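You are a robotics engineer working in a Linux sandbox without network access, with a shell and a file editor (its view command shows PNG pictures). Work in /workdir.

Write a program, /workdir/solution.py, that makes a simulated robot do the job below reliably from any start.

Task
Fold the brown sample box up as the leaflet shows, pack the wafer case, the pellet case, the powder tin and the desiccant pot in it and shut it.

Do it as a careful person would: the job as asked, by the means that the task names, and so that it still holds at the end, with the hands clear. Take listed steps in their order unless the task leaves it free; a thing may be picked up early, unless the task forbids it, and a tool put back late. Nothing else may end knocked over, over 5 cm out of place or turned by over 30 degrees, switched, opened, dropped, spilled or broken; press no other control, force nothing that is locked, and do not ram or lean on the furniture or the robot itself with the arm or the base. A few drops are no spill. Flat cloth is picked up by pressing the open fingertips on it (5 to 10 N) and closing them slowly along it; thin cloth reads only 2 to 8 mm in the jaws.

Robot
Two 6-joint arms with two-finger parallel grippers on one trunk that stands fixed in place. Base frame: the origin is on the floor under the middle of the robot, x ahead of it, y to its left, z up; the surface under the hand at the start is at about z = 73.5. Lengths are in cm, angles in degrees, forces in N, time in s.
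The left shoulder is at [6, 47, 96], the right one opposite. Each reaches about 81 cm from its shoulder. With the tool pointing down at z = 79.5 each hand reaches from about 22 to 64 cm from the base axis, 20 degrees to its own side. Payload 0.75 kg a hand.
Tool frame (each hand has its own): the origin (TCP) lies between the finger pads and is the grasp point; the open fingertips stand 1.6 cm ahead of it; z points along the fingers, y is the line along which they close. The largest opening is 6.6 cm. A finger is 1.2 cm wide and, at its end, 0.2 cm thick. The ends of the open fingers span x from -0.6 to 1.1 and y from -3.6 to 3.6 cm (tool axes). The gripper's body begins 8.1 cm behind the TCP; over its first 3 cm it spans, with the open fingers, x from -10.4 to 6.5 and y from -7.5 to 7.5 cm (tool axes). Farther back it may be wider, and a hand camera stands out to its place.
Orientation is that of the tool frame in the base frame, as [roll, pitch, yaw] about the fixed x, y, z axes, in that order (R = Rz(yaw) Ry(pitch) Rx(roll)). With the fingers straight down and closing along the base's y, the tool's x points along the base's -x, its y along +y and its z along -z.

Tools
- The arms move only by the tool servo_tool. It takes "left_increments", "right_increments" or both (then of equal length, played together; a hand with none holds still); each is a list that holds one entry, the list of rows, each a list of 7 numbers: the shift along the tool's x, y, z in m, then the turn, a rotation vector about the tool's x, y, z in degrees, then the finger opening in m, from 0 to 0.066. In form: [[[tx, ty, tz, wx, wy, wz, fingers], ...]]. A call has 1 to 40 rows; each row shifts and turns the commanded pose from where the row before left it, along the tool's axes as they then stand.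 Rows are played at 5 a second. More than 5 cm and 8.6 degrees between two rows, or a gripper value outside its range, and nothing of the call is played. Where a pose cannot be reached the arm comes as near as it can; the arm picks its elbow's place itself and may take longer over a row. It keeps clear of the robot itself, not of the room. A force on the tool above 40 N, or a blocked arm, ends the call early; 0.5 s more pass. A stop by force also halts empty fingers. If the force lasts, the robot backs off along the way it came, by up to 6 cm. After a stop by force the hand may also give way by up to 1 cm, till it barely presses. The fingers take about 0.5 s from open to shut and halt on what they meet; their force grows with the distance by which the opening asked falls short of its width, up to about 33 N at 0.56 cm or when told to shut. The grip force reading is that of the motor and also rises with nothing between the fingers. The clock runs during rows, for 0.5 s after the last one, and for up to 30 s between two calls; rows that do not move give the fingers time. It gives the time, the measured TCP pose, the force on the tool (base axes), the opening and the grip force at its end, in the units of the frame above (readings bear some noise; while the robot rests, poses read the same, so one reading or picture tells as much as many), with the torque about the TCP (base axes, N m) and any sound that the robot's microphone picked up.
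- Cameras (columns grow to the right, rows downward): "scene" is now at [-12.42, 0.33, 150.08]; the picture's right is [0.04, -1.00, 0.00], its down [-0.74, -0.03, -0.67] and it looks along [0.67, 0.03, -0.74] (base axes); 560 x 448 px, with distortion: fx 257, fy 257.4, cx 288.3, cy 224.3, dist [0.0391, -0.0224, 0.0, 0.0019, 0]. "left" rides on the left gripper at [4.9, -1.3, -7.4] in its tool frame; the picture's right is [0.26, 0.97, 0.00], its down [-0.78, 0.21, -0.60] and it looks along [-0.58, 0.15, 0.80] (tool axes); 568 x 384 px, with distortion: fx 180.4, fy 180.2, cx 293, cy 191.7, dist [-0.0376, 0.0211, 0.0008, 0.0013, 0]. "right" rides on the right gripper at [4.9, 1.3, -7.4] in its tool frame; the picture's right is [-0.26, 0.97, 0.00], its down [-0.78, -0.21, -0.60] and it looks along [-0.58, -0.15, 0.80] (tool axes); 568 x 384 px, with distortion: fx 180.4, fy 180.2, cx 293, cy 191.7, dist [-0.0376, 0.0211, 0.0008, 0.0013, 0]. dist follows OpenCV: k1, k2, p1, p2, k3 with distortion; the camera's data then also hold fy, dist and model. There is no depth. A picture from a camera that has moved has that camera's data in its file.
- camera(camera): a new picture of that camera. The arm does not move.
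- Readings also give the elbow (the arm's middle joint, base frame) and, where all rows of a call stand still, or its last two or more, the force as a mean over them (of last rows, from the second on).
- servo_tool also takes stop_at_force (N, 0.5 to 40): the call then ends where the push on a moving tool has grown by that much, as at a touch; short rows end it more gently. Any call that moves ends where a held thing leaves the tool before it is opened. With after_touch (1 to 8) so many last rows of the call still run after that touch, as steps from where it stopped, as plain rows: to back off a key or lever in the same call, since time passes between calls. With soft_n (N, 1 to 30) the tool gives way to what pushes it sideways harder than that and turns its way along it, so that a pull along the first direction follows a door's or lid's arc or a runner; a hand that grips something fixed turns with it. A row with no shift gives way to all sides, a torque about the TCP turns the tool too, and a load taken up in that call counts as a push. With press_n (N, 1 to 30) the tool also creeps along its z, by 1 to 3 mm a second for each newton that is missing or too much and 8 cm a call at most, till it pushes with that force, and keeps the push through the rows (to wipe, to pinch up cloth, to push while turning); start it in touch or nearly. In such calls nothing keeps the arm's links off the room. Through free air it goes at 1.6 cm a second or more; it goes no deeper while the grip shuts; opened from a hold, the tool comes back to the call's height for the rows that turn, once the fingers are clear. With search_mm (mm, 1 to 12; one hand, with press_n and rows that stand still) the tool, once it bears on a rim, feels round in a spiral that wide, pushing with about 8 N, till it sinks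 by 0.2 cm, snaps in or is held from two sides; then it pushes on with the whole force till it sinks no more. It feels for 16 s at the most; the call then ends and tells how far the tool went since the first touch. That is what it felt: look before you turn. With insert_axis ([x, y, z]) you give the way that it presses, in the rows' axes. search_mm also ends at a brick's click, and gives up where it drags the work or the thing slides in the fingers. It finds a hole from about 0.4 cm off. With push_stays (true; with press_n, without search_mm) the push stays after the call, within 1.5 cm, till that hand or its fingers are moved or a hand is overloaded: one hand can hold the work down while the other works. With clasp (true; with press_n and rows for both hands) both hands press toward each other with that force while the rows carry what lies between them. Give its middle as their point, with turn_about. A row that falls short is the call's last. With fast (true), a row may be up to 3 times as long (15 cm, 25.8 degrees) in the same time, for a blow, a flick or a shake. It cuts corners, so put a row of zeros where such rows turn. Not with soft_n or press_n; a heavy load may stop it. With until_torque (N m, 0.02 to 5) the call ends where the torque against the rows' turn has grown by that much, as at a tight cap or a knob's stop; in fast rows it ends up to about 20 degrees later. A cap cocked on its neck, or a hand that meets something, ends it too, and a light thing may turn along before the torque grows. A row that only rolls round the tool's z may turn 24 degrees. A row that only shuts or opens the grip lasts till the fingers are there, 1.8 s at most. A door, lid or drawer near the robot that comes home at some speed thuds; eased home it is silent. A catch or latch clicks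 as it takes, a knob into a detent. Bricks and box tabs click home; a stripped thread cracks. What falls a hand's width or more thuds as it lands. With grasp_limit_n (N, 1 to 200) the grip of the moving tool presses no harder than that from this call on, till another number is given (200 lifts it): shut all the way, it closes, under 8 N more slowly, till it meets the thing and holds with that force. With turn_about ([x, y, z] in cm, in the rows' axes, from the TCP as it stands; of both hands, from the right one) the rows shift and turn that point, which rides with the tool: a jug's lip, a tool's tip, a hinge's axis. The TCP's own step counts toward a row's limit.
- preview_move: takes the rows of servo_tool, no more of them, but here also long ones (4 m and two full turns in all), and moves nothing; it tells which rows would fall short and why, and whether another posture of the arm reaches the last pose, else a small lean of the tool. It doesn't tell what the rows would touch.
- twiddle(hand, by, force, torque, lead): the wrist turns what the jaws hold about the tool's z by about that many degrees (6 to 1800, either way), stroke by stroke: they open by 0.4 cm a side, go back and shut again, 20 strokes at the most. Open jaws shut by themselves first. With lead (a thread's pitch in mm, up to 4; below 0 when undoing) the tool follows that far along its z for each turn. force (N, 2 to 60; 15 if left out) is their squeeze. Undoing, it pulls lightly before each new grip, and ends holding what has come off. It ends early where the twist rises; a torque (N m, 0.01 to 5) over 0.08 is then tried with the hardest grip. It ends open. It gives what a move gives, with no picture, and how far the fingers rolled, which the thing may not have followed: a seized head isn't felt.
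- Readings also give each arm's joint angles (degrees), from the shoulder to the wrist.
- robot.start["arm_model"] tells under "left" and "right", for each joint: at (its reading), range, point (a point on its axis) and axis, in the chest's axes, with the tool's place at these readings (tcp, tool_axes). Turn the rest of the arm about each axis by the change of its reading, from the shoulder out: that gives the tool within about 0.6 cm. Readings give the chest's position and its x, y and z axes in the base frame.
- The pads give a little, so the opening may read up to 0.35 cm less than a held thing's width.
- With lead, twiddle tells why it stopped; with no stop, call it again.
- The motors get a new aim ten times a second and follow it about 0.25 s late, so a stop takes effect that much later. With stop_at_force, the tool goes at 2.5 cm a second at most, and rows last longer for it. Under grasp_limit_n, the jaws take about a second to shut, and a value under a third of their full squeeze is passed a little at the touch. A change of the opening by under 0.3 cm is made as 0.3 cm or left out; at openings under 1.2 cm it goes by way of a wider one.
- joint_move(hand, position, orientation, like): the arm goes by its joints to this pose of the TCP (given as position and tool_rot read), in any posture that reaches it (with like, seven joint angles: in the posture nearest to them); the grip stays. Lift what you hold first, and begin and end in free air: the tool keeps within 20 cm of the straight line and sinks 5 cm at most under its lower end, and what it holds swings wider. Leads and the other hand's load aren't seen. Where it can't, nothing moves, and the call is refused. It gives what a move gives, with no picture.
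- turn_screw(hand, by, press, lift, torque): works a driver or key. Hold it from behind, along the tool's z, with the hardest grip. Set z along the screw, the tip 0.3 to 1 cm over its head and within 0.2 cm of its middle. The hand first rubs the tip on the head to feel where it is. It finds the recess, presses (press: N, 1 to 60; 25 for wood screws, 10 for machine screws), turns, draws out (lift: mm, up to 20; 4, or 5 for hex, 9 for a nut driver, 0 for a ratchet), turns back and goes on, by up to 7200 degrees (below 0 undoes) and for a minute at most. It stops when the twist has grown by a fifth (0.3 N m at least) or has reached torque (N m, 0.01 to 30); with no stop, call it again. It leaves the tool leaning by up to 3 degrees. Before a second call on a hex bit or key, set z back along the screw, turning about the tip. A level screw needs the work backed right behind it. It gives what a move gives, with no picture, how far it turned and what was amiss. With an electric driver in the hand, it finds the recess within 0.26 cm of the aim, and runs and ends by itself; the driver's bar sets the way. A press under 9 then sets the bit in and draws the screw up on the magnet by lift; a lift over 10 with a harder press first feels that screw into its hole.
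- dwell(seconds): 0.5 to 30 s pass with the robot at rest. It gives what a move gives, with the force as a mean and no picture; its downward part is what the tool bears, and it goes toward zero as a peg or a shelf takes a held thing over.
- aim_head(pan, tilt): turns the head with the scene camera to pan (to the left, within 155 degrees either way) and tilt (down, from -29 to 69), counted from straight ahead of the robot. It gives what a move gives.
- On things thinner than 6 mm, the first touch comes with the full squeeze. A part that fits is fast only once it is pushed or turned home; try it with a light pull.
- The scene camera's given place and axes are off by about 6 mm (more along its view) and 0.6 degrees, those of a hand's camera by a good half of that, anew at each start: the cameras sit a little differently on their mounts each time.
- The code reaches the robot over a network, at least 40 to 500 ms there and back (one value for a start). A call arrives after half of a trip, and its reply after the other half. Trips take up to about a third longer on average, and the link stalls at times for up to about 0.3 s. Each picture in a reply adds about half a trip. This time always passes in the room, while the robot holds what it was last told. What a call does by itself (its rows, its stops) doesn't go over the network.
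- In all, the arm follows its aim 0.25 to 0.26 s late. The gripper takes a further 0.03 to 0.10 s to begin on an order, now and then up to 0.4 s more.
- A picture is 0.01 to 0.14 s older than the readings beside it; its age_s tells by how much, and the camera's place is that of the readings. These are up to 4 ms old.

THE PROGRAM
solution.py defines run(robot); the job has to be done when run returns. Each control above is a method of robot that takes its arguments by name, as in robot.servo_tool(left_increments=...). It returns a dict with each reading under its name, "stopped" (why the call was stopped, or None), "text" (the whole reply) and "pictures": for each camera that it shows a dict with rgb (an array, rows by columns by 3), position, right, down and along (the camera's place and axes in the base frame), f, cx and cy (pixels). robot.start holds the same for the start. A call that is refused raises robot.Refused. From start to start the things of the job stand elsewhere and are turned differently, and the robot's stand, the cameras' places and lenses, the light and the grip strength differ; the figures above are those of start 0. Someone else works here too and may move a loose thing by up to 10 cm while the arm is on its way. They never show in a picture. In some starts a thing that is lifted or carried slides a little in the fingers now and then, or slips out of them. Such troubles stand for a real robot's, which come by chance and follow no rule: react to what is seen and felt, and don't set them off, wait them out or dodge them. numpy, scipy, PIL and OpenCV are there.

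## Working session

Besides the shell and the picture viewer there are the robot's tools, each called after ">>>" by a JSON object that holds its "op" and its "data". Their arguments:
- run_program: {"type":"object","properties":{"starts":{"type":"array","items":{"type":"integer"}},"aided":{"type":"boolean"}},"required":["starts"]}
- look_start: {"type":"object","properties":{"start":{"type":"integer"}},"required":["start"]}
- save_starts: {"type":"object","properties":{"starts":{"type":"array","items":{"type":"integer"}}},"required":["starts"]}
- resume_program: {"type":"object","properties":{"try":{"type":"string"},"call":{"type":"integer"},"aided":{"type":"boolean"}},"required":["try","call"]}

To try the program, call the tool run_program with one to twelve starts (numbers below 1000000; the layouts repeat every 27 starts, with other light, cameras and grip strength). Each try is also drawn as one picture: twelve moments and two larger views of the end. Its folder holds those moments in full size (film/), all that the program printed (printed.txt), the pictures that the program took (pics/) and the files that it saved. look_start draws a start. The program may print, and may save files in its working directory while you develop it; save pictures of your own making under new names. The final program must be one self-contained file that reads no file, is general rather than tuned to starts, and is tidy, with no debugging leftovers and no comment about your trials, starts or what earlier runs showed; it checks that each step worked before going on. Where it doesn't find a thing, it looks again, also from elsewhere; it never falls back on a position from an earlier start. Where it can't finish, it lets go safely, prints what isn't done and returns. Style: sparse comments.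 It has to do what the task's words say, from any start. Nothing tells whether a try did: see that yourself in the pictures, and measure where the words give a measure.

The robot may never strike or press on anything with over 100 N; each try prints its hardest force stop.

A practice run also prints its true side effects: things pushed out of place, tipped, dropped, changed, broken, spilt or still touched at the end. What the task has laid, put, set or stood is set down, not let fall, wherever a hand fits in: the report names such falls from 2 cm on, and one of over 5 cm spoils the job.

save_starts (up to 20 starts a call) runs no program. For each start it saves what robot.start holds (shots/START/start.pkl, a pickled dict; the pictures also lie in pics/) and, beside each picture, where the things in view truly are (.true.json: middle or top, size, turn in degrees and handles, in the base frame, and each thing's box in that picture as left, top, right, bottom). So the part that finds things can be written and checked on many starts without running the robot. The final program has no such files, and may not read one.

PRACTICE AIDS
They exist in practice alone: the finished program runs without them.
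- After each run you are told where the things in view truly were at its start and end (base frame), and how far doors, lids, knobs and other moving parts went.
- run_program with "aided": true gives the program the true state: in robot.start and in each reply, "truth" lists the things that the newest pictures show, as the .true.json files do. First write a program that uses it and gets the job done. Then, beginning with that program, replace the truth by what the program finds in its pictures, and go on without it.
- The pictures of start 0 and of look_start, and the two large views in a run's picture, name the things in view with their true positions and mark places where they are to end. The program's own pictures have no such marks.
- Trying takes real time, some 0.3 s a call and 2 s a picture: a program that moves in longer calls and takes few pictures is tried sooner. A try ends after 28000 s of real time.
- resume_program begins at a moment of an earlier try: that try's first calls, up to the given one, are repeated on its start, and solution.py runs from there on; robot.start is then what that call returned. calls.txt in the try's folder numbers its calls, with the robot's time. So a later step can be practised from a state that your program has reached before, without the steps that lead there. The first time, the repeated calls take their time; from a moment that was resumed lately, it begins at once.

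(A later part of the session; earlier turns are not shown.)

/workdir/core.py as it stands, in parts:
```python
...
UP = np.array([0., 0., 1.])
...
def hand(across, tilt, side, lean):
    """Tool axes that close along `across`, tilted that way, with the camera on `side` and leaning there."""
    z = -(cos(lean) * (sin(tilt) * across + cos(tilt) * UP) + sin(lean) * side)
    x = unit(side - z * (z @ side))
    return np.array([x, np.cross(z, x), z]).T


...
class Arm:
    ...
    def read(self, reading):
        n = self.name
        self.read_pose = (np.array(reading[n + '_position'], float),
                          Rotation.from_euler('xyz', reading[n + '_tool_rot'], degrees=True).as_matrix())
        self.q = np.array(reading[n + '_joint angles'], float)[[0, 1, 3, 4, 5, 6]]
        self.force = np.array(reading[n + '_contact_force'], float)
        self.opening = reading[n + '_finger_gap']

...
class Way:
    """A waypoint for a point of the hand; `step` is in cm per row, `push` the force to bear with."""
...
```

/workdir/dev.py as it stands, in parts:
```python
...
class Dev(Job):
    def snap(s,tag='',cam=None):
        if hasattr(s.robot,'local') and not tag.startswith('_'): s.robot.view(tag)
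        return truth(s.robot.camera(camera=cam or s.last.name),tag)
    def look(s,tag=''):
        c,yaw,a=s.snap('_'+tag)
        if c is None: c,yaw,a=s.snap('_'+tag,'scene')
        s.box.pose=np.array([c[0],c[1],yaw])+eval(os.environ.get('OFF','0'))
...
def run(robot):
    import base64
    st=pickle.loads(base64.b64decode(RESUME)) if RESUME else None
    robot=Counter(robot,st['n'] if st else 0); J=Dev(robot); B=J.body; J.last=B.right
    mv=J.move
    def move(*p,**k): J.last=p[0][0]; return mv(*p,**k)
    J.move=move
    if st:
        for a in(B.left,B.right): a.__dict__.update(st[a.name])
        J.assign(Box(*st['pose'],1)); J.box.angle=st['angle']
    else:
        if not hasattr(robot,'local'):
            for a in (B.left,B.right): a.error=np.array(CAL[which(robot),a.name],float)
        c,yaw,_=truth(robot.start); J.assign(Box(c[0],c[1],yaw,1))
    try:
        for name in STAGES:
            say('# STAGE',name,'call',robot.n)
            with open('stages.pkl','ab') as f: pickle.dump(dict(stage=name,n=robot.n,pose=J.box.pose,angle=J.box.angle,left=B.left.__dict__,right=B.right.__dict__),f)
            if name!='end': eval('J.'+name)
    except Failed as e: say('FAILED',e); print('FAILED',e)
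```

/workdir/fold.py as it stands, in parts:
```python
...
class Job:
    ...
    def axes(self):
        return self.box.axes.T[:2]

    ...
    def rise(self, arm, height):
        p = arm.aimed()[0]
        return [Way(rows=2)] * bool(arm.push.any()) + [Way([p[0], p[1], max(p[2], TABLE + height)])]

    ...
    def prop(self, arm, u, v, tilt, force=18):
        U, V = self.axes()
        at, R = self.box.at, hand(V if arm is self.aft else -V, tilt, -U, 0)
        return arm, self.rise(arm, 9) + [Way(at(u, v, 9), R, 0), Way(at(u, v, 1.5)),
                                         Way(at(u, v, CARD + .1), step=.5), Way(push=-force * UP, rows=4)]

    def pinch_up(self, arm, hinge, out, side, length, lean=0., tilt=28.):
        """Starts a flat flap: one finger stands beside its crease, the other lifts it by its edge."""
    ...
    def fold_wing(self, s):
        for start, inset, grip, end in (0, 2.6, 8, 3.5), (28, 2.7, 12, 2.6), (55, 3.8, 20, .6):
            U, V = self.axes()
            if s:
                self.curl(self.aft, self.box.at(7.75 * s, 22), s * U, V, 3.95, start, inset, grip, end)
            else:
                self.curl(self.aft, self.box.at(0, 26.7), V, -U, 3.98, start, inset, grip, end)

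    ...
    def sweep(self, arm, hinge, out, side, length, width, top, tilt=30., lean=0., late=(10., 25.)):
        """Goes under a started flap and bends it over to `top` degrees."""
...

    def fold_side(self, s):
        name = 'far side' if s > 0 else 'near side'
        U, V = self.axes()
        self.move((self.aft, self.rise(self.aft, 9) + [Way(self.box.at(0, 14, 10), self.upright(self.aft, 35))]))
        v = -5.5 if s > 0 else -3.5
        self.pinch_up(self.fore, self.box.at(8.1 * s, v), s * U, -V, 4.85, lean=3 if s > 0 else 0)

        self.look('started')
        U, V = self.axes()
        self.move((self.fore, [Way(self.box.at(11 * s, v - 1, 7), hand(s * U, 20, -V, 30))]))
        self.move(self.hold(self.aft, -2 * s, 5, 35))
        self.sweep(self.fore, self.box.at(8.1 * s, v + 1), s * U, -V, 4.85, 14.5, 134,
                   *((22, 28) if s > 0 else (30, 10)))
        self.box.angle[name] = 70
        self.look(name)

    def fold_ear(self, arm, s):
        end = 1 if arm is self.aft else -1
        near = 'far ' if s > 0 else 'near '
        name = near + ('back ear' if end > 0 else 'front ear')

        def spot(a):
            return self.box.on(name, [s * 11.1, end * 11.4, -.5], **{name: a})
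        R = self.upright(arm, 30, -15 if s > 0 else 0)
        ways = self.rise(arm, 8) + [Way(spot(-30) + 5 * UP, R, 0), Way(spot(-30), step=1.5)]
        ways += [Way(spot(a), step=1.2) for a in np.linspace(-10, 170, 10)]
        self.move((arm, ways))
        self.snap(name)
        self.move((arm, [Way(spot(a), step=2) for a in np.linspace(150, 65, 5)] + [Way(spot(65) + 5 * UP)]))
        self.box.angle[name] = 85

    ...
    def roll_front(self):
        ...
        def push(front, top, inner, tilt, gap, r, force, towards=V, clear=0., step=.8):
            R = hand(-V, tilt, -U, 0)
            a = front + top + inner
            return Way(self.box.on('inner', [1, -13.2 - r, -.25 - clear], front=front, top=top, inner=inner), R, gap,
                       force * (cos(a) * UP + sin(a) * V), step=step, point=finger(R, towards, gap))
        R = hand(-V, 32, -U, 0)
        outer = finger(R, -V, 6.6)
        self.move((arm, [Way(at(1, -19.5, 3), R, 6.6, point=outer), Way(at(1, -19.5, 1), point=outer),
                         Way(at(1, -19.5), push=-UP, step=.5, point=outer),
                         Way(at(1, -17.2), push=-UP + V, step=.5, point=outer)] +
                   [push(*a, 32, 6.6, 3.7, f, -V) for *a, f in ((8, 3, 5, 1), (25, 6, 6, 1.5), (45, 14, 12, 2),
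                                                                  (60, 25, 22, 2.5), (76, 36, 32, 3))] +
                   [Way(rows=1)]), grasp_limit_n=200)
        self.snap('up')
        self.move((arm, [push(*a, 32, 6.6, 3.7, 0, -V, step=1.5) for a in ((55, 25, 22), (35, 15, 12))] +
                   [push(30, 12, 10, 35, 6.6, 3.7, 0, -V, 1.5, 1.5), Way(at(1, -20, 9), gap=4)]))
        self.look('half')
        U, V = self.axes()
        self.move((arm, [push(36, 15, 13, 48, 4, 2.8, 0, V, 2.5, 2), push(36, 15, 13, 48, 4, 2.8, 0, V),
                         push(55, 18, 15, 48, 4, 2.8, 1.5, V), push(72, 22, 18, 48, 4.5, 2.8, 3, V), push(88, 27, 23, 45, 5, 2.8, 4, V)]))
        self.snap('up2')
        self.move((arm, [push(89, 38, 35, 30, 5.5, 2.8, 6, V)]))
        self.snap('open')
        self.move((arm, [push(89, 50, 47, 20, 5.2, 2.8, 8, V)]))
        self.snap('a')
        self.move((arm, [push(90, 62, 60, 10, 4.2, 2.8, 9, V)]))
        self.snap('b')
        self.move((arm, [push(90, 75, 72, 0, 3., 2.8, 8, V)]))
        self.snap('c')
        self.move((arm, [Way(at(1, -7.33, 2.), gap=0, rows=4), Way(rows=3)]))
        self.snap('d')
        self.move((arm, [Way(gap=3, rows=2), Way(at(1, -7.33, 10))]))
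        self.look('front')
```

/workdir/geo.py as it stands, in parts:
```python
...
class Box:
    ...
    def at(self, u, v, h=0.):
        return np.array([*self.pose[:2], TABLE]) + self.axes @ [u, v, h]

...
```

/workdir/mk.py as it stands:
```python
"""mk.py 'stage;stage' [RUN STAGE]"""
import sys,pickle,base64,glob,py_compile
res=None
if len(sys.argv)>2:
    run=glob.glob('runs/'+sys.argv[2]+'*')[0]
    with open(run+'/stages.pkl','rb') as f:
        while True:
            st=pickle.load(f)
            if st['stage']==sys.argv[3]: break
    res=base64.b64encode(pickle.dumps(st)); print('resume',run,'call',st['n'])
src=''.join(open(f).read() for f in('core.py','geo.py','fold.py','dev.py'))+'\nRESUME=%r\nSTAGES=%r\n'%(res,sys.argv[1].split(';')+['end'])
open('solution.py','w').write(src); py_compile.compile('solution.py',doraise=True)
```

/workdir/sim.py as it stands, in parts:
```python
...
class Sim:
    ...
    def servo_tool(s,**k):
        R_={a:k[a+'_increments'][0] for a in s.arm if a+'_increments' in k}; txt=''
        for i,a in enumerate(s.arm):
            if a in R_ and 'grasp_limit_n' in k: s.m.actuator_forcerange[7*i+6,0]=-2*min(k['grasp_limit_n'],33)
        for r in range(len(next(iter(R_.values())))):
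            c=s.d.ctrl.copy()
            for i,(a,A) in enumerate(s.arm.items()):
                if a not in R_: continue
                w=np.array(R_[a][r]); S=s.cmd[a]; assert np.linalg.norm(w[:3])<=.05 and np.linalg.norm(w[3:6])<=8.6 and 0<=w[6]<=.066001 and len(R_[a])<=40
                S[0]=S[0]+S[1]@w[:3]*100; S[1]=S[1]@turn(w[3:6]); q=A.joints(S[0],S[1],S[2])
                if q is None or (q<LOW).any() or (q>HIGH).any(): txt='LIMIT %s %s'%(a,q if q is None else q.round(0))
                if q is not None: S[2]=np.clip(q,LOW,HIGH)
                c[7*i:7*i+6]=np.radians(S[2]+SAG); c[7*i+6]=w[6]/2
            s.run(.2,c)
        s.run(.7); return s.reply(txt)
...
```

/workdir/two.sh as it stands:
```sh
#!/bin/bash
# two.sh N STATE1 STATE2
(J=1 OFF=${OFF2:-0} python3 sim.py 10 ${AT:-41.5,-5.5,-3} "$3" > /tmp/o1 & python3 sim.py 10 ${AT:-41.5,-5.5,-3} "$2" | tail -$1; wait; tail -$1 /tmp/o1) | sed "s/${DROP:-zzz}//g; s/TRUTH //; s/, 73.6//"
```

```bash
cd /workdir && python3 - <<'E'
s=open('fold.py').read()
a=s.index("        self.move((arm, [push(36, 15, 13, 48, 4, 2.8, 0, V, 2.5"); b=s.index("        self.move((arm, [push(89, 38")
s=s[:a]+'''        self.move((arm, [push(28, 16, 13, 46, 0, 1.6, 0, V, 2.5, 2), push(28, 16, 13, 46, 0, 1.2, 0, V),
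                         push(50, 17, 14, 46, 0, 1, 2, V), push(72, 17, 14, 46, 0, 1, 3, V), push(90, 18, 15, 46, 0, 1, 4, V)]))
        self.snap('up1')
        self.move((arm, [push(90, 27, 23, 42, 4.2, 2.9, 4, V)]))
        self.snap('up2')
'''+s[b:]
s=s.replace("push(89, 38, 35, 30, 5.5, 2.8, 6, V)","push(90, 38, 35, 32, 4.6, 2.9, 6, V)").replace("push(89, 50, 47, 20, 5.2, 2.8, 8, V)","push(90, 50, 47, 22, 4.4, 2.9, 8, V)").replace("10, 4.2, 2.8, 9","12, 3.8, 2.9, 9").replace("0, 3., 2.8, 8","3, 2.8, 2.9, 8").replace("Way(at(1, -7.33, 2.), gap=0","Way(at(1, -7.33, 2.), hand(-V, 0, -U, 0), gap=0")
open('fold.py','w').write(s)
E
python3 mk.py 'roll_front()' && DROP='[LR]bear=[0-9]* ' LOOK=0,-6,0 EYES='[-40,0,22],[-12,22,40]' ./two.sh 12 'st(66)' 'st(76)'
```

```text
   up [41.7, -5.6] -3.1 0 Lfear=82 Lside=66 Rfear=82 Rside=66 Wtop=42 fW=66 innerW=35
   _half [41.7, -5.6] -3.2 0 Lfear=80 Lside=66 Rfear=80 Rside=66 Wtop=19 fW=30 innerW=15
   up1 [41.8, -5.6] -3.2 0 Lfear=89 Lside=65 Rfear=89 Rside=65 Wtop=31 fW=81 innerW=22
   up2 [41.9, -5.5] -2.8 0 Lfear=92 Lside=68 Rfear=92 Rside=68 Wtop=52 fW=71 innerW=30
   open [42.1, -5.4] -2.3 0 Lfear=93 Lside=68 Rfear=93 Rside=68 Wtop=55 fW=70 innerW=29
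   a [42.3, -5.3] -1.7 0 Lfear=89 Lside=70 Rfear=89 Rside=70 Wtop=62 fW=62 innerW=29
   b [42.5, -5.2] -1.1 0 Lfear=80 Lside=66 Rfear=80 Rside=66 Wtop=82 fW=12 innerW=47
   c [42.7, -5.2] -0.8 0 Lfear=80 Lside=66 Rfear=80 Rside=66 Wtop=82 fW=9 innerW=53
   d [42.7, -5.2] -0.6 0 Lfear=80 Lside=66 Rfear=80 Rside=66 Wtop=82 innerW=49
   _front [42.7, -5.2] -0.8 0 Lfear=80 Lside=66 Rfear=80 Rside=66 Wtop=41 fW=39 innerW=26
# STAGE end call 29
END 40.399999999996545
   up [41.7, -5.7] -2.8 0 Lfear=80 Lside=75 Rfear=80 Rside=75 Wtop=44 fW=63 innerW=36
   _half [41.7, -5.7] -3.0 0 Lfear=80 Lside=75 Rfear=80 Rside=75 Wtop=12 fW=24 innerW=9
   up1 [41.7, -5.7] -3.0 0 Lfear=86 Lside=74 Rfear=86 Rside=74 Wtop=34 fW=79 innerW=23
   up2 [41.9, -5.6] -2.7 0 Lfear=83 Lside=78 Rfear=83 Rside=78 Wtop=57 fW=66 innerW=36
   open [42.0, -5.6] -2.3 0 Lfear=83 Lside=80 Rfear=83 Rside=80 Wtop=62 fW=64 innerW=35
   a [42.2, -5.4] -1.8 0 Lfear=82 Lside=82 Rfear=82 Rside=82 Wtop=68 fW=57 innerW=35
   b [42.4, -5.4] -1.1 0 Lfear=80 Lside=76 Rfear=80 Rside=76 Wtop=84 fW=14 innerW=46
   c [42.6, -5.4] -0.8 0 Lfear=80 Lside=76 Rfear=80 Rside=76 Wtop=83 fW=9 innerW=54
   d [42.7, -5.3] -0.6 0 Lfear=80 Lside=76 Rfear=80 Rside=76 Wtop=83 innerW=51
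   _front [42.6, -5.3] -0.8 0 Lfear=80 Lside=76 Rfear=80 Rside=76 Wtop=43 fW=39 innerW=27
# STAGE end call 29
END 40.399999999996545
```

```bash
cd /workdir && python3 - <<'E'
s=open('fold.py').read()
a=s.index("        self.move((arm, [push(28, 16, 13, 46, 0, 1.6"); b=s.index("        self.move((arm, [push(90, 38")
s=s[:a]+'''        self.move((arm, [push(27, 16, 13, 46, 4, 2.6, 0, V, 2.5, 2), push(27, 16, 13, 46, 4, 2.6, 0, V),
                         push(50, 18, 15, 46, 4, 2.6, 2, V), push(72, 24, 20, 46, 4.5, 2.7, 4, V), push(90, 29, 25, 42, 5, 2.8, 6, V)]))
        self.snap('up2')
'''+s[b:]
s=s.replace("push(90, 38, 35, 32, 4.6, 2.9, 6, V)","push(90, 40, 35, 30, 5.4, 2.9, 7, V)").replace("22, 4.4, 2.9, 8","20, 5, 2.9, 8").replace("12, 3.8, 2.9, 9","10, 4, 2.9, 9")
s=s.replace("(60, 25, 22, 2.5), (76, 36, 32, 3))","(62, 25, 22, 2.5))").replace("((55, 25, 22), (35, 15, 12))","((45, 20, 17), (30, 15, 12))")
s=s.replace("4.85, 14.5, 134,","4.85, 14.5, 153,").replace("self.box.angle[name] = 70","self.box.angle[name] = 80")
s=s.replace("spot(-30) + 5 * UP, R, 0), Way(spot(-30), step=1.5)]","spot(-50) + 5 * UP, R, 0), Way(spot(-50), step=1.5)]").replace("np.linspace(-10, 170, 10)","np.linspace(-30, 165, 11)")
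open('fold.py','w').write(s)
E
python3 mk.py 'roll_front()' && DROP='[LR]bear=[0-9]* ' LOOK=0,-6,0 EYES='[-40,0,22],[-12,22,40]' ./two.sh 11 'st(68)' 'st(76)'; python3 mk.py 'drag();fold_side(1);fold_side(-1);fold_ears();roll_front();away(J.fore);fold_wing(1);fold_wing(-1);fold_wing(0)' && python3 sim.py 10 48.3,-6.6,1 | grep -E "HITS|FAIL|LIMIT|END|side\b"| cut -c1-150 | grep -E "HITS|FAIL|LIMIT|END|swept|dragged"
```

```text
   up [41.8, -5.5] -3.3 0 Lfear=80 Lside=68 Rfear=80 Rside=68 Wtop=31 fW=54 innerW=26
   _half [41.8, -5.5] -3.3 0 Lfear=80 Lside=68 Rfear=80 Rside=68 Wtop=13 fW=24 innerW=10
   up2 [41.7, -5.5] -3.5 0 Lfear=96 Lside=67 Rfear=96 Rside=67 Wtop=35 fW=84 innerW=27
   open [41.8, -5.5] -3.5 0 Lfear=108 Lside=70 Rfear=108 Rside=70 Wtop=35 fW=90 innerW=34
   a [41.8, -5.6] -3.2 0 Lfear=118 Lside=73 Rfear=118 Rside=73 Wtop=35 fW=95 innerW=37
   b [41.9, -5.6] -3.0 0 Lfear=125 Lside=77 Rfear=126 Rside=76 Wtop=34 fW=98 innerW=42
   c [42.1, -5.6] -2.6 0 Lfear=125 Lside=77 Rfear=126 Rside=77 Wtop=40 fW=96 innerW=40
   d [42.4, -5.4] -1.9 0 Lfear=127 Lside=78 Rfear=128 Rside=78 Wtop=47 fW=97 innerW=31
   _front [42.6, -5.1] -1.5 0 Lfear=80 Lside=68 Rfear=80 Rside=68 Wtop=22 fW=50 innerW=21
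# STAGE end call 26
END 38.60000000000074
   _half [41.7, -5.7] -2.9 0 Lfear=80 Lside=76 Rfear=80 Rside=76 Wtop=13 fW=23 innerW=14
   up2 [41.7, -5.7] -3.2 0 Lfear=88 Lside=74 Rfear=88 Rside=74 Wtop=37 fW=80 innerW=31
   open [41.7, -5.7] -3.2 0 Lfear=96 Lside=76 Rfear=96 Rside=76 Wtop=37 fW=85 innerW=42
   a [41.8, -5.7] -3.0 0 Lfear=102 Lside=78 Rfear=102 Rside=78 Wtop=37 fW=88 innerW=50
   b [41.8, -5.7] -2.9 0 Lfear=88 Lside=87 Rfear=88 Rside=87 Wtop=59 fW=81 innerW=65
   c [41.8, -5.7] -2.7 0 Lfear=88 Lside=88 Rfear=88 Rside=88 Wtop=54 fW=83 innerW=82
36.9 r #  HITS {'CLICK': 0} aim [ 42.33 -13.07   2.  ] err [0.55 0.   1.15] rot [ 0.4 -0.8  0.5] push [0. 0. 0.] F [-19. -19.  20.] gap 0.82 33.0
   d [41.9, -5.7] -2.3 0 Lfear=90 Lside=89 Rfear=90 Rside=90 Wtop=91 fW=91 innerW=91
   _front [41.9, -5.7] -2.4 0 Lfear=89 Lside=89 Rfear=89 Rside=90 Wtop=90 fW=90 innerW=90
# STAGE end call 26
END 38.60000000000074
FAILED the right hand cannot reach [ 55.6 -11.   73.7] [ 26.03  70.07  35.17  35.33  80.96 -62.99]
FAILED the right hand cannot reach [ 55.6 -11.   73.7] [ 26.03  70.07  35.17  35.33  80.96 -62.99]
END 35.1000000000089
```

```bash
cd /workdir && sed -i 's/^PLACE = .*/PLACE = (41.5, -6.2, -5.)/' fold.py && sed -i 's/41.5,-5.5,-3/41.5,-6.2,-5/' two.sh && python3 mk.py 'drag();fold_side(1);fold_side(-1);fold_ears();roll_front();away(J.fore);fold_wing(1);fold_wing(-1);fold_wing(0)' && python3 sim.py 10 48.3,-6.6,1 | cut -c1-150 | grep -E "HITS|FAIL|LIMIT|END|swept|dragged|_front"
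```

```text
   TRUTH _dragged [42.3, -6.2, 73.6] -3.7 0
   TRUTH _dragged [41.7, -6.3, 73.6] -4.5 0
   TRUTH swept [41.5, -6.4, 73.6] -5.0 0 Rbear=-2 Rfear=-2 Rside=150
FAILED the right hand cannot reach [32.8 -8.2 76.8] [  56.39   28.88  110.08  154.    -17.21 -189.86]
FAILED the right hand cannot reach [32.8 -8.2 76.8] [  56.39   28.88  110.08  154.    -17.21 -189.86]
END 62.19999999994574
```

```bash
cd /workdir && python3 - <<'E'
s=open('fold.py').read()
a=s.index("    def fold_side"); b=s.index("    def fold_ear(")
s=s[:a]+'''    def fold_side(self, s):
        name = 'far side' if s > 0 else 'near side'
        U, V = self.axes()
        self.move((self.aft, self.rise(self.aft, 9) + [Way(self.box.at(0, 14, 10), hand(V, 35, -U, 0))]))
        self.pinch_up(self.fore, self.box.at(8.1 * s, -5.5), s * U, -V, 4.85, lean=3 if s > 0 else 0)
        self.look('started')
        U, V = self.axes()
        lean = 28 if s > 0 else 5
        self.move((self.fore, [Way(self.box.at(11 * s, -6, 7), hand(s * U, 20, -V, lean))]))
        self.move(self.prop(self.aft, -2 * s, 5, 35))
        self.sweep(self.fore, self.box.at(8.1 * s, -4.5), s * U, -V, 4.85, 14.5, 153,
                   *((22, 28, (10, 25)) if s > 0 else (26, 5, (5, 15))))
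        self.box.angle[name] = 80
        self.look(name)

'''+s[b:]
open('fold.py','w').write(s)
s=open('sim.py').read()
s=s.replace("                if q is not None: S[2]","                if q is not None and q[4]<12: s.hits[a+' q4']=min(s.hits.get(a+' q4',99),round(q[4]))\n                if q is not None and q[1]>67: s.hits[a+' q1']=max(s.hits.get(a+' q1',0),round(q[1]))\n                if q is not None: S[2]")
open('sim.py','w').write(s)
E
python3 mk.py 'drag();fold_side(1);fold_side(-1);fold_ears();roll_front();away(J.fore);fold_wing(1);fold_wing(-1);fold_wing(0)' && python3 sim.py 10 48.3,-6.6,1 | cut -c1-110 | grep -E "HITS|FAIL|LIMIT|END|swept|dragged|_front"
```

```text
   TRUTH _dragged [42.3, -6.2, 73.6] -3.7 0
   TRUTH _dragged [41.7, -6.3, 73.6] -4.5 0
   TRUTH swept [41.6, -6.4, 73.6] -5.1 0 Rbear=-2 Rfear=-2 Rside=150
   TRUTH swept [43.0, -6.1, 73.6] -0.7 0 Lside=149 Rbear=-2 Rfear=-2 Rside=78
   TRUTH _front ears [43.1, -6.1, 73.6] -0.3 0 Lbear=77 Lfear=79 Lside=74 Rbear=83 Rfear=83 Rside=75
# STAGE roll_front() call 54
165.2 r #  HITS {'CLICK': 0} aim [ 44.16 -13.64   2.  ] err [0.56 0.04 1.26] rot [ 0.4 -0.9  0.6] push [0. 0. 
   TRUTH _front [43.4, -6.3, 73.6] 0.3 0 Lbear=77 Lfear=89 Lside=90 Rbear=83 Rfear=89 Rside=90 Wtop=90 fW=90 i
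262.3 l #  HITS {'left q1': 68} aim [42.93 17.08  1.11] err [0.21 0.54 0.06] rot [0.2 0.7 0.5] push [  0.   0.
264.6 l #  HITS {'left q1': 69} aim [42.93 16.99  1.04] err [0.32 0.63 0.14] rot [0.5 0.5 0.5] push [  0.   0.
FAILED the left hand cannot reach [43.3 14.8 73.7] [ 49.97  70.08  38.31 -24.7  103.34  51.92]
FAILED the left hand cannot reach [43.3 14.8 73.7] [ 49.97  70.08  38.31 -24.7  103.34  51.92]
END 272.10000000047756
```

```bash
cd /workdir && sed -i 's/self.box.at(0, 26.7), V, -U/self.box.at(-4, 26.7), V, -U/' fold.py && python3 mk.py 'drag();fold_side(1);fold_side(-1);fold_ears();roll_front();away(J.fore);fold_wing(1);fold_wing(-1);fold_wing(0)'
```

```text
(no output)
```

>>> {"op": "run_program", "data": {"starts": [10], "aided": true}}

```text
start 10: the program crashed; ended at 47 s after 14 calls; force stops 0; side effects: courier box is still touched; picture: runs/021_start10/film.png
truly, at the start (base frame, cm): brown sample box middle [48.3, -6.6, 73.6], turned 1.0 degrees; wafer case middle [42.9, 32.0, 74.4], turned -160.0 degrees; brown sample box inside top [48.3, -6.5, 73.8], turned 1.0 degrees; pellet case middle [57.0, 41.1, 74.4], turned -23.0 degrees; powder tin middle [52.6, -29.8, 74.5], turned -125.0 degrees; desiccant pot middle [44.6, -43.2, 74.5], turned -157.0 degrees; brown sample box left side middle [37.7, -6.9, 73.6], turned to -0.0 degrees (shut 90.0, open 0.0); brown sample box left front ear middle [38.0, -17.1, 73.6], turned to -0.0 degrees (shut 90.0, open 0.0); brown sample box left lid wing middle [38.3, 13.1, 73.6], turned to 0.0 degrees (shut 90.0, open 0.0); brown sample box left back ear middle [37.5, 3.1, 73.6], turned to 0.0 degrees (shut 90.0, open 0.0); brown sample box front wall middle [48.5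, -16.7, 73.6], turned to -0.0 degrees (shut 90.0, open 0.0); brown sample box lid middle [47.8, 13.0, 73.6], turned to 0.0 degrees (shut 90.0, open 0.0); brown sample box wall top middle [48.6, -19.5, 73.6], turned to -0.0 degrees (shut 90.0, open 0.0); brown sample box back wall middle [48.1, 3.4, 73.6], turned to -0.0 degrees (shut 90.0, open 0.0); brown sample box inner wall middle [48.7, -22.2, 73.6], turned to 0.0 degrees (shut 90.0, open 0.0); brown sample box lid flap middle [47.6, 22.1, 73.6], turned to 0.0 degrees (shut 90.0, open 0.0)
truly, at the end (base frame, cm): brown sample box middle [41.7, -6.0, 73.6], turned -4.0 degrees; wafer case middle [42.9, 32.0, 74.4], turned -160.0 degrees; brown sample box inside top [41.7, -5.8, 73.8], turned -4.0 degrees; pellet case middle [57.0, 41.1, 74.4], turned -23.0 degrees; powder tin middle [52.6, -29.8, 74.5], turned -125.0 degrees; desiccant pot middle [44.6, -43.2, 74.5], turned -157.0 degrees; brown sample box right side middle [52.3, -6.7, 73.7], turned to 0.7 degrees (shut 90.0, open 0.0); brown sample box right front ear middle [51.6, -16.9, 73.7], turned to 0.1 degrees (shut 90.0, open 0.0); brown sample box front wall middle [41.0, -16.0, 73.7], turned to 0.1 degrees (shut 90.0, open 0.0); brown sample box wall top middle [40.9, -18.8, 73.7], turned to -0.0 degrees (shut 90.0, open 0.0); brown sample box back wall middle [42.4, 4.1, 73.7], turned to 0.0 degrees (shut 90.0, open 0.0); brown sample box lid middle [43.1, 13.6, 73.7], turned to -0.0 degrees (shut 90.0, open 0.0); brown sample box inner wall middle [40.7, -21.5, 73.7], turned to -0.0 degrees (shut 90.0, open 0.0); brown sample box right lid wing middle [52.6, 13.3, 73.7], turned to 0.3 degrees (shut 90.0, open 0.0); brown sample box right back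 ear middle [52.9, 3.3, 73.7], turned to 0.3 degrees (shut 90.0, open 0.0); brown sample box left lid wing middle [33.6, 14.6, 73.7], turned to 0.7 degrees (shut 90.0, open 0.0)
truly, parts that move: brown sample box left side turns from 90 (shut) to 0 (open) degrees: -0 at the start, -0 to 0.2 on the way, 0.2 at the end; brown sample box left front ear turns from 90 (shut) to 0 (open) degrees: -0 at the start, -0 to -0 on the way, 0 at the end; brown sample box left lid wing turns from 90 (shut) to 0 (open) degrees: 0 at the start, 0 to 0.7 on the way, 0.7 at the end; brown sample box left back ear turns from 90 (shut) to 0 (open) degrees: 0 at the start, 0 to 0 on the way, 0 at the end; brown sample box front wall turns from 90 (shut) to 0 (open) degrees: -0 at the start, -0 to 0.1 on the way, 0.1 at the end; brown sample box lid turns from 90 (shut) to 0 (open) degrees: 0 at the start, 0 to 0 on the way, -0 at the end; brown sample box wall top turns from 90 (shut) to 0 (open) degrees: -0 at the start, -0 to -0 on the way, -0 at the end; brown sample box back wall turns from 90 (shut) to 0 (open) degrees: -0 at the start, -0 to -0 on the way, 0 at the end
Traceback (most recent call last):
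  File "solution.py", line 583, in run
    if name!='end': eval('J.'+name)
                    ~~~~^^^^^^^^^^^
  File "<string>", line 1, in <module>
  File "solution.py", line 425, in fold_side
    self.pinch_up(self.fore, self.box.at(8.1 * s, -5.5), s * U, -V, 4.85, lean=3 if s > 0 else 0)
    ~~~~~~~~~~~~~^^^^^^^^^^^^^^^^^^^^^^^^^^^^^^^^^^^^^^^^^^^^^^^^^^^^^^^^^^^^^^^^^^^^^^^^^^^^^^^^
  File "solution.py", line 347, in pinch_up
    self.snap('pinched')
    ~~~~~~~~~^^^^^^^^^^^
  File "solution.py", line 547, in snap
    if hasattr(s.robot,'local') and not tag.startswith('_'): s.robot.view(tag)
                                                             ~~~~~~~~~~~~^^^^^
TypeError: Robot.__getattr__.<locals>.call() takes 0 positional arguments but 1 was given
```

```bash
cd /workdir && sed -i "s/hasattr(s.robot,'local')/(s.robot.local is True)/g; s/hasattr(robot,'local')/(robot.local is True)/g" dev.py && python3 mk.py 'drag();fold_side(1);fold_side(-1);fold_ears();roll_front();away(J.fore);fold_wing(1);fold_wing(-1);fold_wing(0)' && grep -c "is True" solution.py
```

```text
3
```

>>> {"op": "run_program", "data": {"starts": [10], "aided": true}}

```text
start 10: the program ran to its end; ended at 289 s after 123 calls; force stops 1, the hardest at 40 N; side effects: none; picture: runs/022_start10/film.png
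truly, at the start (base frame, cm): brown sample box middle [48.3, -6.6, 73.6], turned 1.0 degrees; wafer case middle [42.9, 32.0, 74.4], turned -160.0 degrees; brown sample box inside top [48.3, -6.5, 73.8], turned 1.0 degrees; pellet case middle [57.0, 41.1, 74.4], turned -23.0 degrees; powder tin middle [52.6, -29.8, 74.5], turned -125.0 degrees; desiccant pot middle [44.6, -43.2, 74.5], turned -157.0 degrees; brown sample box left side middle [37.7, -6.9, 73.6], turned to -0.0 degrees (shut 90.0, open 0.0); brown sample box left front ear middle [38.0, -17.1, 73.6], turned to -0.0 degrees (shut 90.0, open 0.0); brown sample box left lid wing middle [38.3, 13.1, 73.6], turned to 0.0 degrees (shut 90.0, open 0.0); brown sample box left back ear middle [37.5, 3.1, 73.6], turned to 0.0 degrees (shut 90.0, open 0.0); brown sample box front wall middle [48.5, -16.7, 73.6], turned to -0.0 degrees (shut 90.0, open 0.0); brown sample box lid middle [47.8, 13.0, 73.6], turned to 0.0 degrees (shut 90.0, open 0.0); brown sample box wall top middle [48.6, -19.5, 73.6], turned to -0.0 degrees (shut 90.0, open 0.0); brown sample box back wall middle [48.1, 3.4, 73.6], turned to -0.0 degrees (shut 90.0, open 0.0); brown sample box inner wall middle [48.7, -22.2, 73.6], turned to 0.0 degrees (shut 90.0, open 0.0); brown sample box lid flap middle [47.6, 22.1, 73.6], turned to 0.0 degrees (shut 90.0, open 0.0)
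truly, at the end (base frame, cm): brown sample box middle [41.6, -6.6, 73.7], turned -1.0 degrees; wafer case middle [42.9, 32.0, 74.4], turned -160.0 degrees; brown sample box inside top [41.6, -6.5, 73.8], turned -1.0 degrees; pellet case middle [57.0, 41.1, 74.4], turned -23.0 degrees; powder tin middle [52.6, -29.8, 74.5], turned -125.0 degrees; desiccant pot middle [44.6, -43.2, 74.5], turned -157.0 degrees; brown sample box left lid wing middle [32.5, 13.5, 73.7], turned to 0.1 degrees (shut 90.0, open 0.0); brown sample box lid middle [42.0, 13.0, 73.6], turned to 0.1 degrees (shut 90.0, open 0.0); brown sample box lid flap middle [42.2, 22.1, 73.7], turned to 0.6 degrees (shut 90.0, open 0.0); brown sample box back wall middle [41.8, 3.5, 73.7], turned to -0.1 degrees (shut 90.0, open 0.0); brown sample box wall top middle [41.4, -16.7, 77.8], turned to 86.8 degrees (shut 90.0, open 0.0); brown sample box left back ear middle [35.2, 1.0, 76.9], turned to 86.7 degrees (shut 90.0, open 0.0); brown sample box inner wall middle [41.5, -14.4, 79.3], turned to 5.9 degrees (shut 90.0, open 0.0); brown sample box left front ear middle [35.1, -13.6, 77.0], turned to 94.2 degrees (shut 90.0, open 0.0); brown sample box front wall middle [41.5, -15.6, 75.7], turned to 55.9 degrees (shut 90.0, open 0.0); brown sample box right lid wing middle [51.5, 13.1, 74.0], turned to 9.9 degrees (shut 90.0, open 0.0)
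truly, parts that move: brown sample box left side turns from 90 (shut) to 0 (open) degrees: -0 at the start, -0 to 151.2 on the way, 66.6 at the end; brown sample box left front ear turns from 90 (shut) to 0 (open) degrees: -0 at the start, -41.8 to 167.4 on the way, 94.2 at the end; brown sample box left lid wing turns from 90 (shut) to 0 (open) degrees: 0 at the start, 0 to 1.4 on the way, 0.1 at the end; brown sample box left back ear turns from 90 (shut) to 0 (open) degrees: 0 at the start, -41.8 to 165 on the way, 86.7 at the end; brown sample box front wall turns from 90 (shut) to 0 (open) degrees: -0 at the start, -0.2 to 106.3 on the way, 55.9 at the end; brown sample box lid turns from 90 (shut) to 0 (open) degrees: 0 at the start, -0.2 to 0.1 on the way, 0.1 at the end; brown sample box wall top turns from 90 (shut) to 0 (open) degrees: -0 at the start, -0 to 147.3 on the way, 86.8 at the end; brown sample box back wall turns from 90 (shut) to 0 (open) degrees: -0 at the start, -0.1 to 0.2 on the way, -0.1 at the end
FAILED a move was stopped: stopped in row 2 (left hand): the force on the tool passed its limit at 40 N (the readings are from after the stop); the commanded pose is now the measured one
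```

```bash
cd /workdir && cat > tr.sh <<'E'
#!/bin/bash
r=$(ls -d runs/${1:-}* | tail -1); grep -E "TRUTH|#|FAIL" $r/log.txt | sed "s/rot \[[^]]*\]//; s/  */ /g; s/${DROP:-zzz}//g; s/ TRUTH //; s/, 73.[67]\]/]/" | cut -c1-${W:-150}
E
chmod +x tr.sh; ./tr.sh
```

```text
[48.3, -6.6] 1.0 0
# STAGE drag() call 0
_dragged [42.8, -6.2] -3.0 0
_dragged [41.8, -6.3] -4.0 0
# STAGE fold_side(1) call 6
_pressed [41.8, -6.3] -4.0 0
pinched [42.1, -6.4] -5.0 0 Rside=8
_started [42.0, -6.3] -5.0 0 Rside=8
swept [41.6, -6.5] -7.0 0 Rbear=-16 Rfear=-16 Rside=142
_far side [41.5, -6.5] -7.0 0 Rbear=-5 Rfear=-5 Rside=76
# STAGE fold_side(-1) call 20
_pressed [42.0, -6.5] -6.0 0 Rbear=-5
pinched [42.0, -6.5] -6.0 0 Lside=32 Rbear=-5
_started [42.3, -6.4] -6.0 0 Lside=11 Rbear=-5
swept [42.4, -6.4] -6.0 0 Lbear=-42 Lfear=-42 Lside=151 Rbear=-4 Rfear=-4 Rside=75
_near side [42.4, -6.4] -6.0 0 Lbear=-28 Lfear=-28 Lside=80 Rbear=-4 Rside=75
# STAGE fold_ears() call 34
far back ear [42.5, -6.4] -6.0 0 Lfear=-28 Lside=80 Rbear=151 Rfear=-4 Rside=66
near back ear [42.5, -6.4] -6.0 0 Lbear=165 Lfear=-28 Lside=80 Rbear=81 Rfear=-4 Rside=66
_back ears [42.4, -6.4] -6.0 0 Lbear=87 Lside=80 Rbear=81 Rfear=-4
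far front ear [42.4, -6.4] -6.0 0 Lbear=87 Lside=80 Rbear=81 Rfear=152 Rside=67
near front ear [42.4, -6.4] -6.0 0 Lbear=87 Lfear=151 Lside=69 Rbear=81 Rfear=81 Rside=67
_front ears [42.4, -6.4] -6.0 0 Lbear=87 Lfear=80 Lside=68 Rbear=81 Rfear=81 Rside=67
# STAGE roll_front() call 54
_pressed [42.4, -6.4] -6.0 0 Lbear=87 Lfear=80 Lside=68 Rbear=81 Rfear=81 Rside=67
pinched [42.4, -6.4] -6.0 0 Lbear=87 Lfear=80 Lside=68 Rbear=81 Rfear=81 Rside=67 Wtop=18 innerW=18
_started [42.5, -6.3] -6.0 0 Lbear=87 Lfear=80 Lside=68 Rbear=81 Rfear=81 Rside=66 Wtop=4 innerW=4
up [42.5, -6.3] -6.0 0 Lbear=87 Lfear=82 Lside=68 Rbear=81 Rfear=81 Rside=66 Wtop=12 fW=71 innerW=11
_half [42.5, -6.3] -6.0 0 Lbear=87 Lfear=80 Lside=68 Rbear=81 Rfear=81 Rside=66 Wtop=6 fW=34 innerW=6
up2 [42.5, -6.3] -6.0 0 Lbear=87 Lfear=123 Lside=67 Rbear=81 Rfear=120 Rside=66 Wtop=16 fW=100 innerW=14
open [42.5, -6.3] -6.0 0 Lbear=87 Lfear=140 Lside=65 Rbear=81 Rfear=136 Rside=64 Wtop=25 fW=105 innerW=16
a [42.5, -6.3] -6.0 0 Lbear=87 Lfear=146 Lside=65 Rbear=81 Rfear=146 Rside=65 Wtop=46 fW=106 innerW=17
b [42.5, -6.3] -6.0 0 Lbear=87 Lfear=167 Lside=67 Rbear=81 Rfear=167 Rside=66 Wtop=106 fW=98 innerW=14
c [42.5, -6.3] -6.0 0 Lbear=87 Lfear=159 Lside=67 Rbear=81 Rfear=158 Rside=66 Wtop=138 fW=71 innerW=12
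d [42.5, -6.3] -5.0 0 Lbear=87 Lfear=161 Lside=67 Rbear=81 Rfear=161 Rside=65 Wtop=147 fW=77 innerW=10
_front [42.5, -6.3] -5.0 0 Lbear=87 Lfear=161 Lside=67 Rbear=81 Rfear=161 Rside=65 Wtop=147 fW=77 innerW=10
# STAGE away(J.fore) call 79
# STAGE fold_wing(1) call 80
_gripped [42.5, -6.3] -5.0 0 Lfear=95 Rbear=81 Wtop=87 fW=56 innerW=6
turned [42.5, -6.3] -3.0 0 Lfear=95 Rbear=81 Rwing=23 Wtop=87 fW=56 innerW=6
_curled [42.3, -6.3] -3.0 0 Lfear=95 Rbear=80 Rwing=23 Wtop=87 fW=56 innerW=6
_gripped [42.2, -6.4] -2.0 0 Lfear=95 Rbear=80 Wtop=87 fW=56 innerW=6
turned [42.1, -6.3] -2.0 0 Lfear=95 Rbear=80 Rwing=10 Wtop=87 fW=56 innerW=6
closed [42.0, -6.3] -2.0 0 Lfear=95 Rbear=80 Rwing=10 Wtop=87 fW=56 innerW=6
_curled [41.8, -6.3] -2.0 0 Lfear=95 Rbear=80 Rwing=10 Wtop=87 fW=56 innerW=6
_gripped [41.9, -6.4] -2.0 0 Lfear=94 Rbear=80 Wtop=87 fW=56 innerW=6
turned [41.6, -6.1] -1.0 0 Lfear=94 Rbear=80 Rwing=10 Wtop=87 fW=56 innerW=6
closed [41.6, -6.1] -1.0 0 Lfear=94 Rbear=80 Rwing=10 Wtop=87 fW=56 innerW=6
_curled [41.1, -6.1] -1.0 0 Lfear=94 Rbear=80 Rwing=10 Wtop=87 fW=56 innerW=6
# STAGE fold_wing(-1) call 105
_gripped [41.1, -6.1] -1.0 0 Lbear=87 Lfear=94 Rwing=10 Wtop=87 fW=56 innerW=6
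turned [41.1, -6.1] -1.0 0 Lbear=87 Lfear=94 Rwing=10 Wtop=87 fW=56 innerW=6
_curled [41.7, -6.5] -1.0 0 Lbear=87 Lfear=94 Rfear=95 Wtop=87 fW=56 innerW=6
_gripped [41.7, -6.5] -1.0 0 Lbear=87 Lfear=94 Rwing=10 Wtop=87 fW=56 innerW=6
turned [41.6, -6.5] -1.0 0 Lbear=87 Lfear=94 Rwing=10 Wtop=87 fW=56 innerW=6
closed [41.6, -6.5] -1.0 0 Lbear=87 Lfear=94 Rwing=10 Wtop=87 fW=56 innerW=6
_curled [41.8, -6.7] -1.0 0 Lbear=87 Lfear=94 Rwing=10 Wtop=87 fW=56 innerW=6
288.7 l # stops so far: 1, the hardest at 40 N | stopped in row 2 (left hand): the force on the tool passed its limit at 40 N (the readings are from a
FAILED a move was stopped: stopped in row 2 (left hand): the force on the tool passed its limit at 40 N (the readings are from after the stop); the co
```

```bash
cd /workdir && sed 's/  */ /g; s/\[ /[/g' runs/022_start10/log.txt | awk '/STAGE fold_side\(1/,/_started/' | cut -c1-150 | grep -v TRUTH;  sed 's/  */ /g; s/\[ /[/g' runs/022_start10/log.txt | awk '/STAGE fold_wing\(1/,/FAILED/' | grep -v TRUTH | cut -c1-150 | sed -n '1,9p;16,21p'; ls runs/022_start10/pics | grep png | tr '\n' ' '
```

```text
# STAGE fold_side(1) call 6
24.1 l aim [42.78 7.67 10. ] err [-0.09 -0.01 -0.29] rot [0.4 0.4 -0.3] push [0. 0. 0.] F [7. -5. -4.] gap 6.6 0.2
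28.4 r aim [51.03 -12.46 -0.03] err [0.46 -0.14 0.09] rot [-0.6 -1.1 0.5] push [-3. 0. -20.] F [-6. -6. 23.] gap 6.6 0.0
35.4 r aim [51.03 -12.46 -0.03] err [0.71 -0.26 -0.01] rot [-0.5 -1.4 1.2] push [0. 0. -20.] F [-1. -2. 17.] gap 5.94 5.2
37.6 r aim [50.7 -12.44 1.57] err [-0.17 -0.42 -0.44] rot [-0.4 0.8 -0.2] push [0. 0. -20.] F [4. 3. 12.] gap 4.29 0.1
40.0 r aim [52.03 -12.53 2.25] err [-0.16 0.13 -0.1 ] rot [-0.3 0.4 0.3] push [0. 0. 0.] F [-6. -7. 2.] gap 6.58 0.1
# STAGE fold_wing(1) call 80
217.1 l aim [52.83 14.88 -0.03] err [0.34 0.1 0.15] rot [0.5 -0.5 0.1] push [-3. 0. -22.] F [-6. 6. 24.] gap 6.51 0.0
218.9 l aim [52.8 14.88 -0.03] err [0.75 0.12 0.14] rot [-0.1 -1.1 -0.3] push [0. 0. -22.] F [4. -2. 19.] gap 5.72 7.4
222.1 l aim [51.61 14.99 1.94] err [0.09 0.44 -0.22] rot [-0.2 1. 0.6] push [0. 0. -22.] F [6. -3. 14.] gap 4.36 0.0
225.5 l aim [52.64 14.9 5.83] err [-0.03 -0.1 -0.03] rot [0.4 0. -0.3] push [0. 0. 0.] F [-7. 6. 1.] gap 6.6 0.2
229.4 l aim [51.79 15.23 0.2 ] err [-0.13 -0.01 0. ] rot [0.5 0.2 -0.4] push [0. 0. -22.] F [-1. 0. 24.] gap 6.6 0.0
231.2 l aim [51.58 15.24 0.2 ] err [0.03 0.05 0.01] rot [0.2 0.2 -0.3] push [0. 0. -22.] F [2. 0. 19.] gap 5.5 7.2
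234.1 l aim [49.55 15.35 1.09] err [0.14 0.22 -0.03] rot [-0.5 1. 0.3] push [0. 0. -22.] F [7. -5. 12.] gap 2.35 0.0
237.1 l aim [49.49 15.35 1.04] err [0.08 0.16 0.04] rot [-0.4 0.6 0. ] push [0. 0. -22.] F [6. -5. 12.] gap 2.33 0.0
# STAGE fold_wing(-1) call 105
260.9 l aim [33.04 16.04 -0.03] err [0.22 0.47 0.15] rot [0.5 0.4 0.1] push [3. -0. -22.] F [1. -0. 26.] gap 6.56 0.0
262.5 l aim [33.07 16.04 -0.03] err [-0.33 0.37 0.15] rot [0.9 0.8 -0.3] push [0. 0. -22.] F [-2. 6. 32.] gap 5.43 1.5
265.6 l aim [34.26 16.02 1.94] err [-0.29 0.31 -0.38] rot [1.4 0.1 -0.8] push [0. 0. -22.] F [-10. 8. 18.] gap 3.94 0.0
268.9 l aim [33.23 16.04 5.83] err [-0.06 -0.05 0.03] rot [0.5 0.2 -0.3] push [0. 0. 0.] F [7. -6. -2.] gap 6.6 0.0
272.8 l aim [33.74 15.64 0.2 ] err [-0.01 0.19 -0.01] rot [0.3 0.3 -0.3] push [0. 0. -22.] F [2. -2. 22.] gap 6.6 0.0
000_left.png 000_right.png 000_scene.png 005_right.png 009_right.png 013_right.png 017_right.png 019_right.png 025_right.png 027_right.png 031_right.png 036_right.png 038_right.png 044_right.png 046_right.png 054_left.png 058_left.png 061_right.png 067_right.png 071_right.png 073_right.png 076_right.png 080_right.png 082_right.png 085_right.png 087_right.png 089_right.png 092_right.png 094_right.png 096_right.png 098_right.png 100_right.png 103_right.png 108_left.png 110_left.png 112_left.png 116_left.png 118_left.png 120_left.png 122_left.png 126_left.png 128_left.png 130_left.png 132_left.png 136_left.png 138_left.png 140_left.png 143_left.png 146_left.png 148_left.png 150_left.png 
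```

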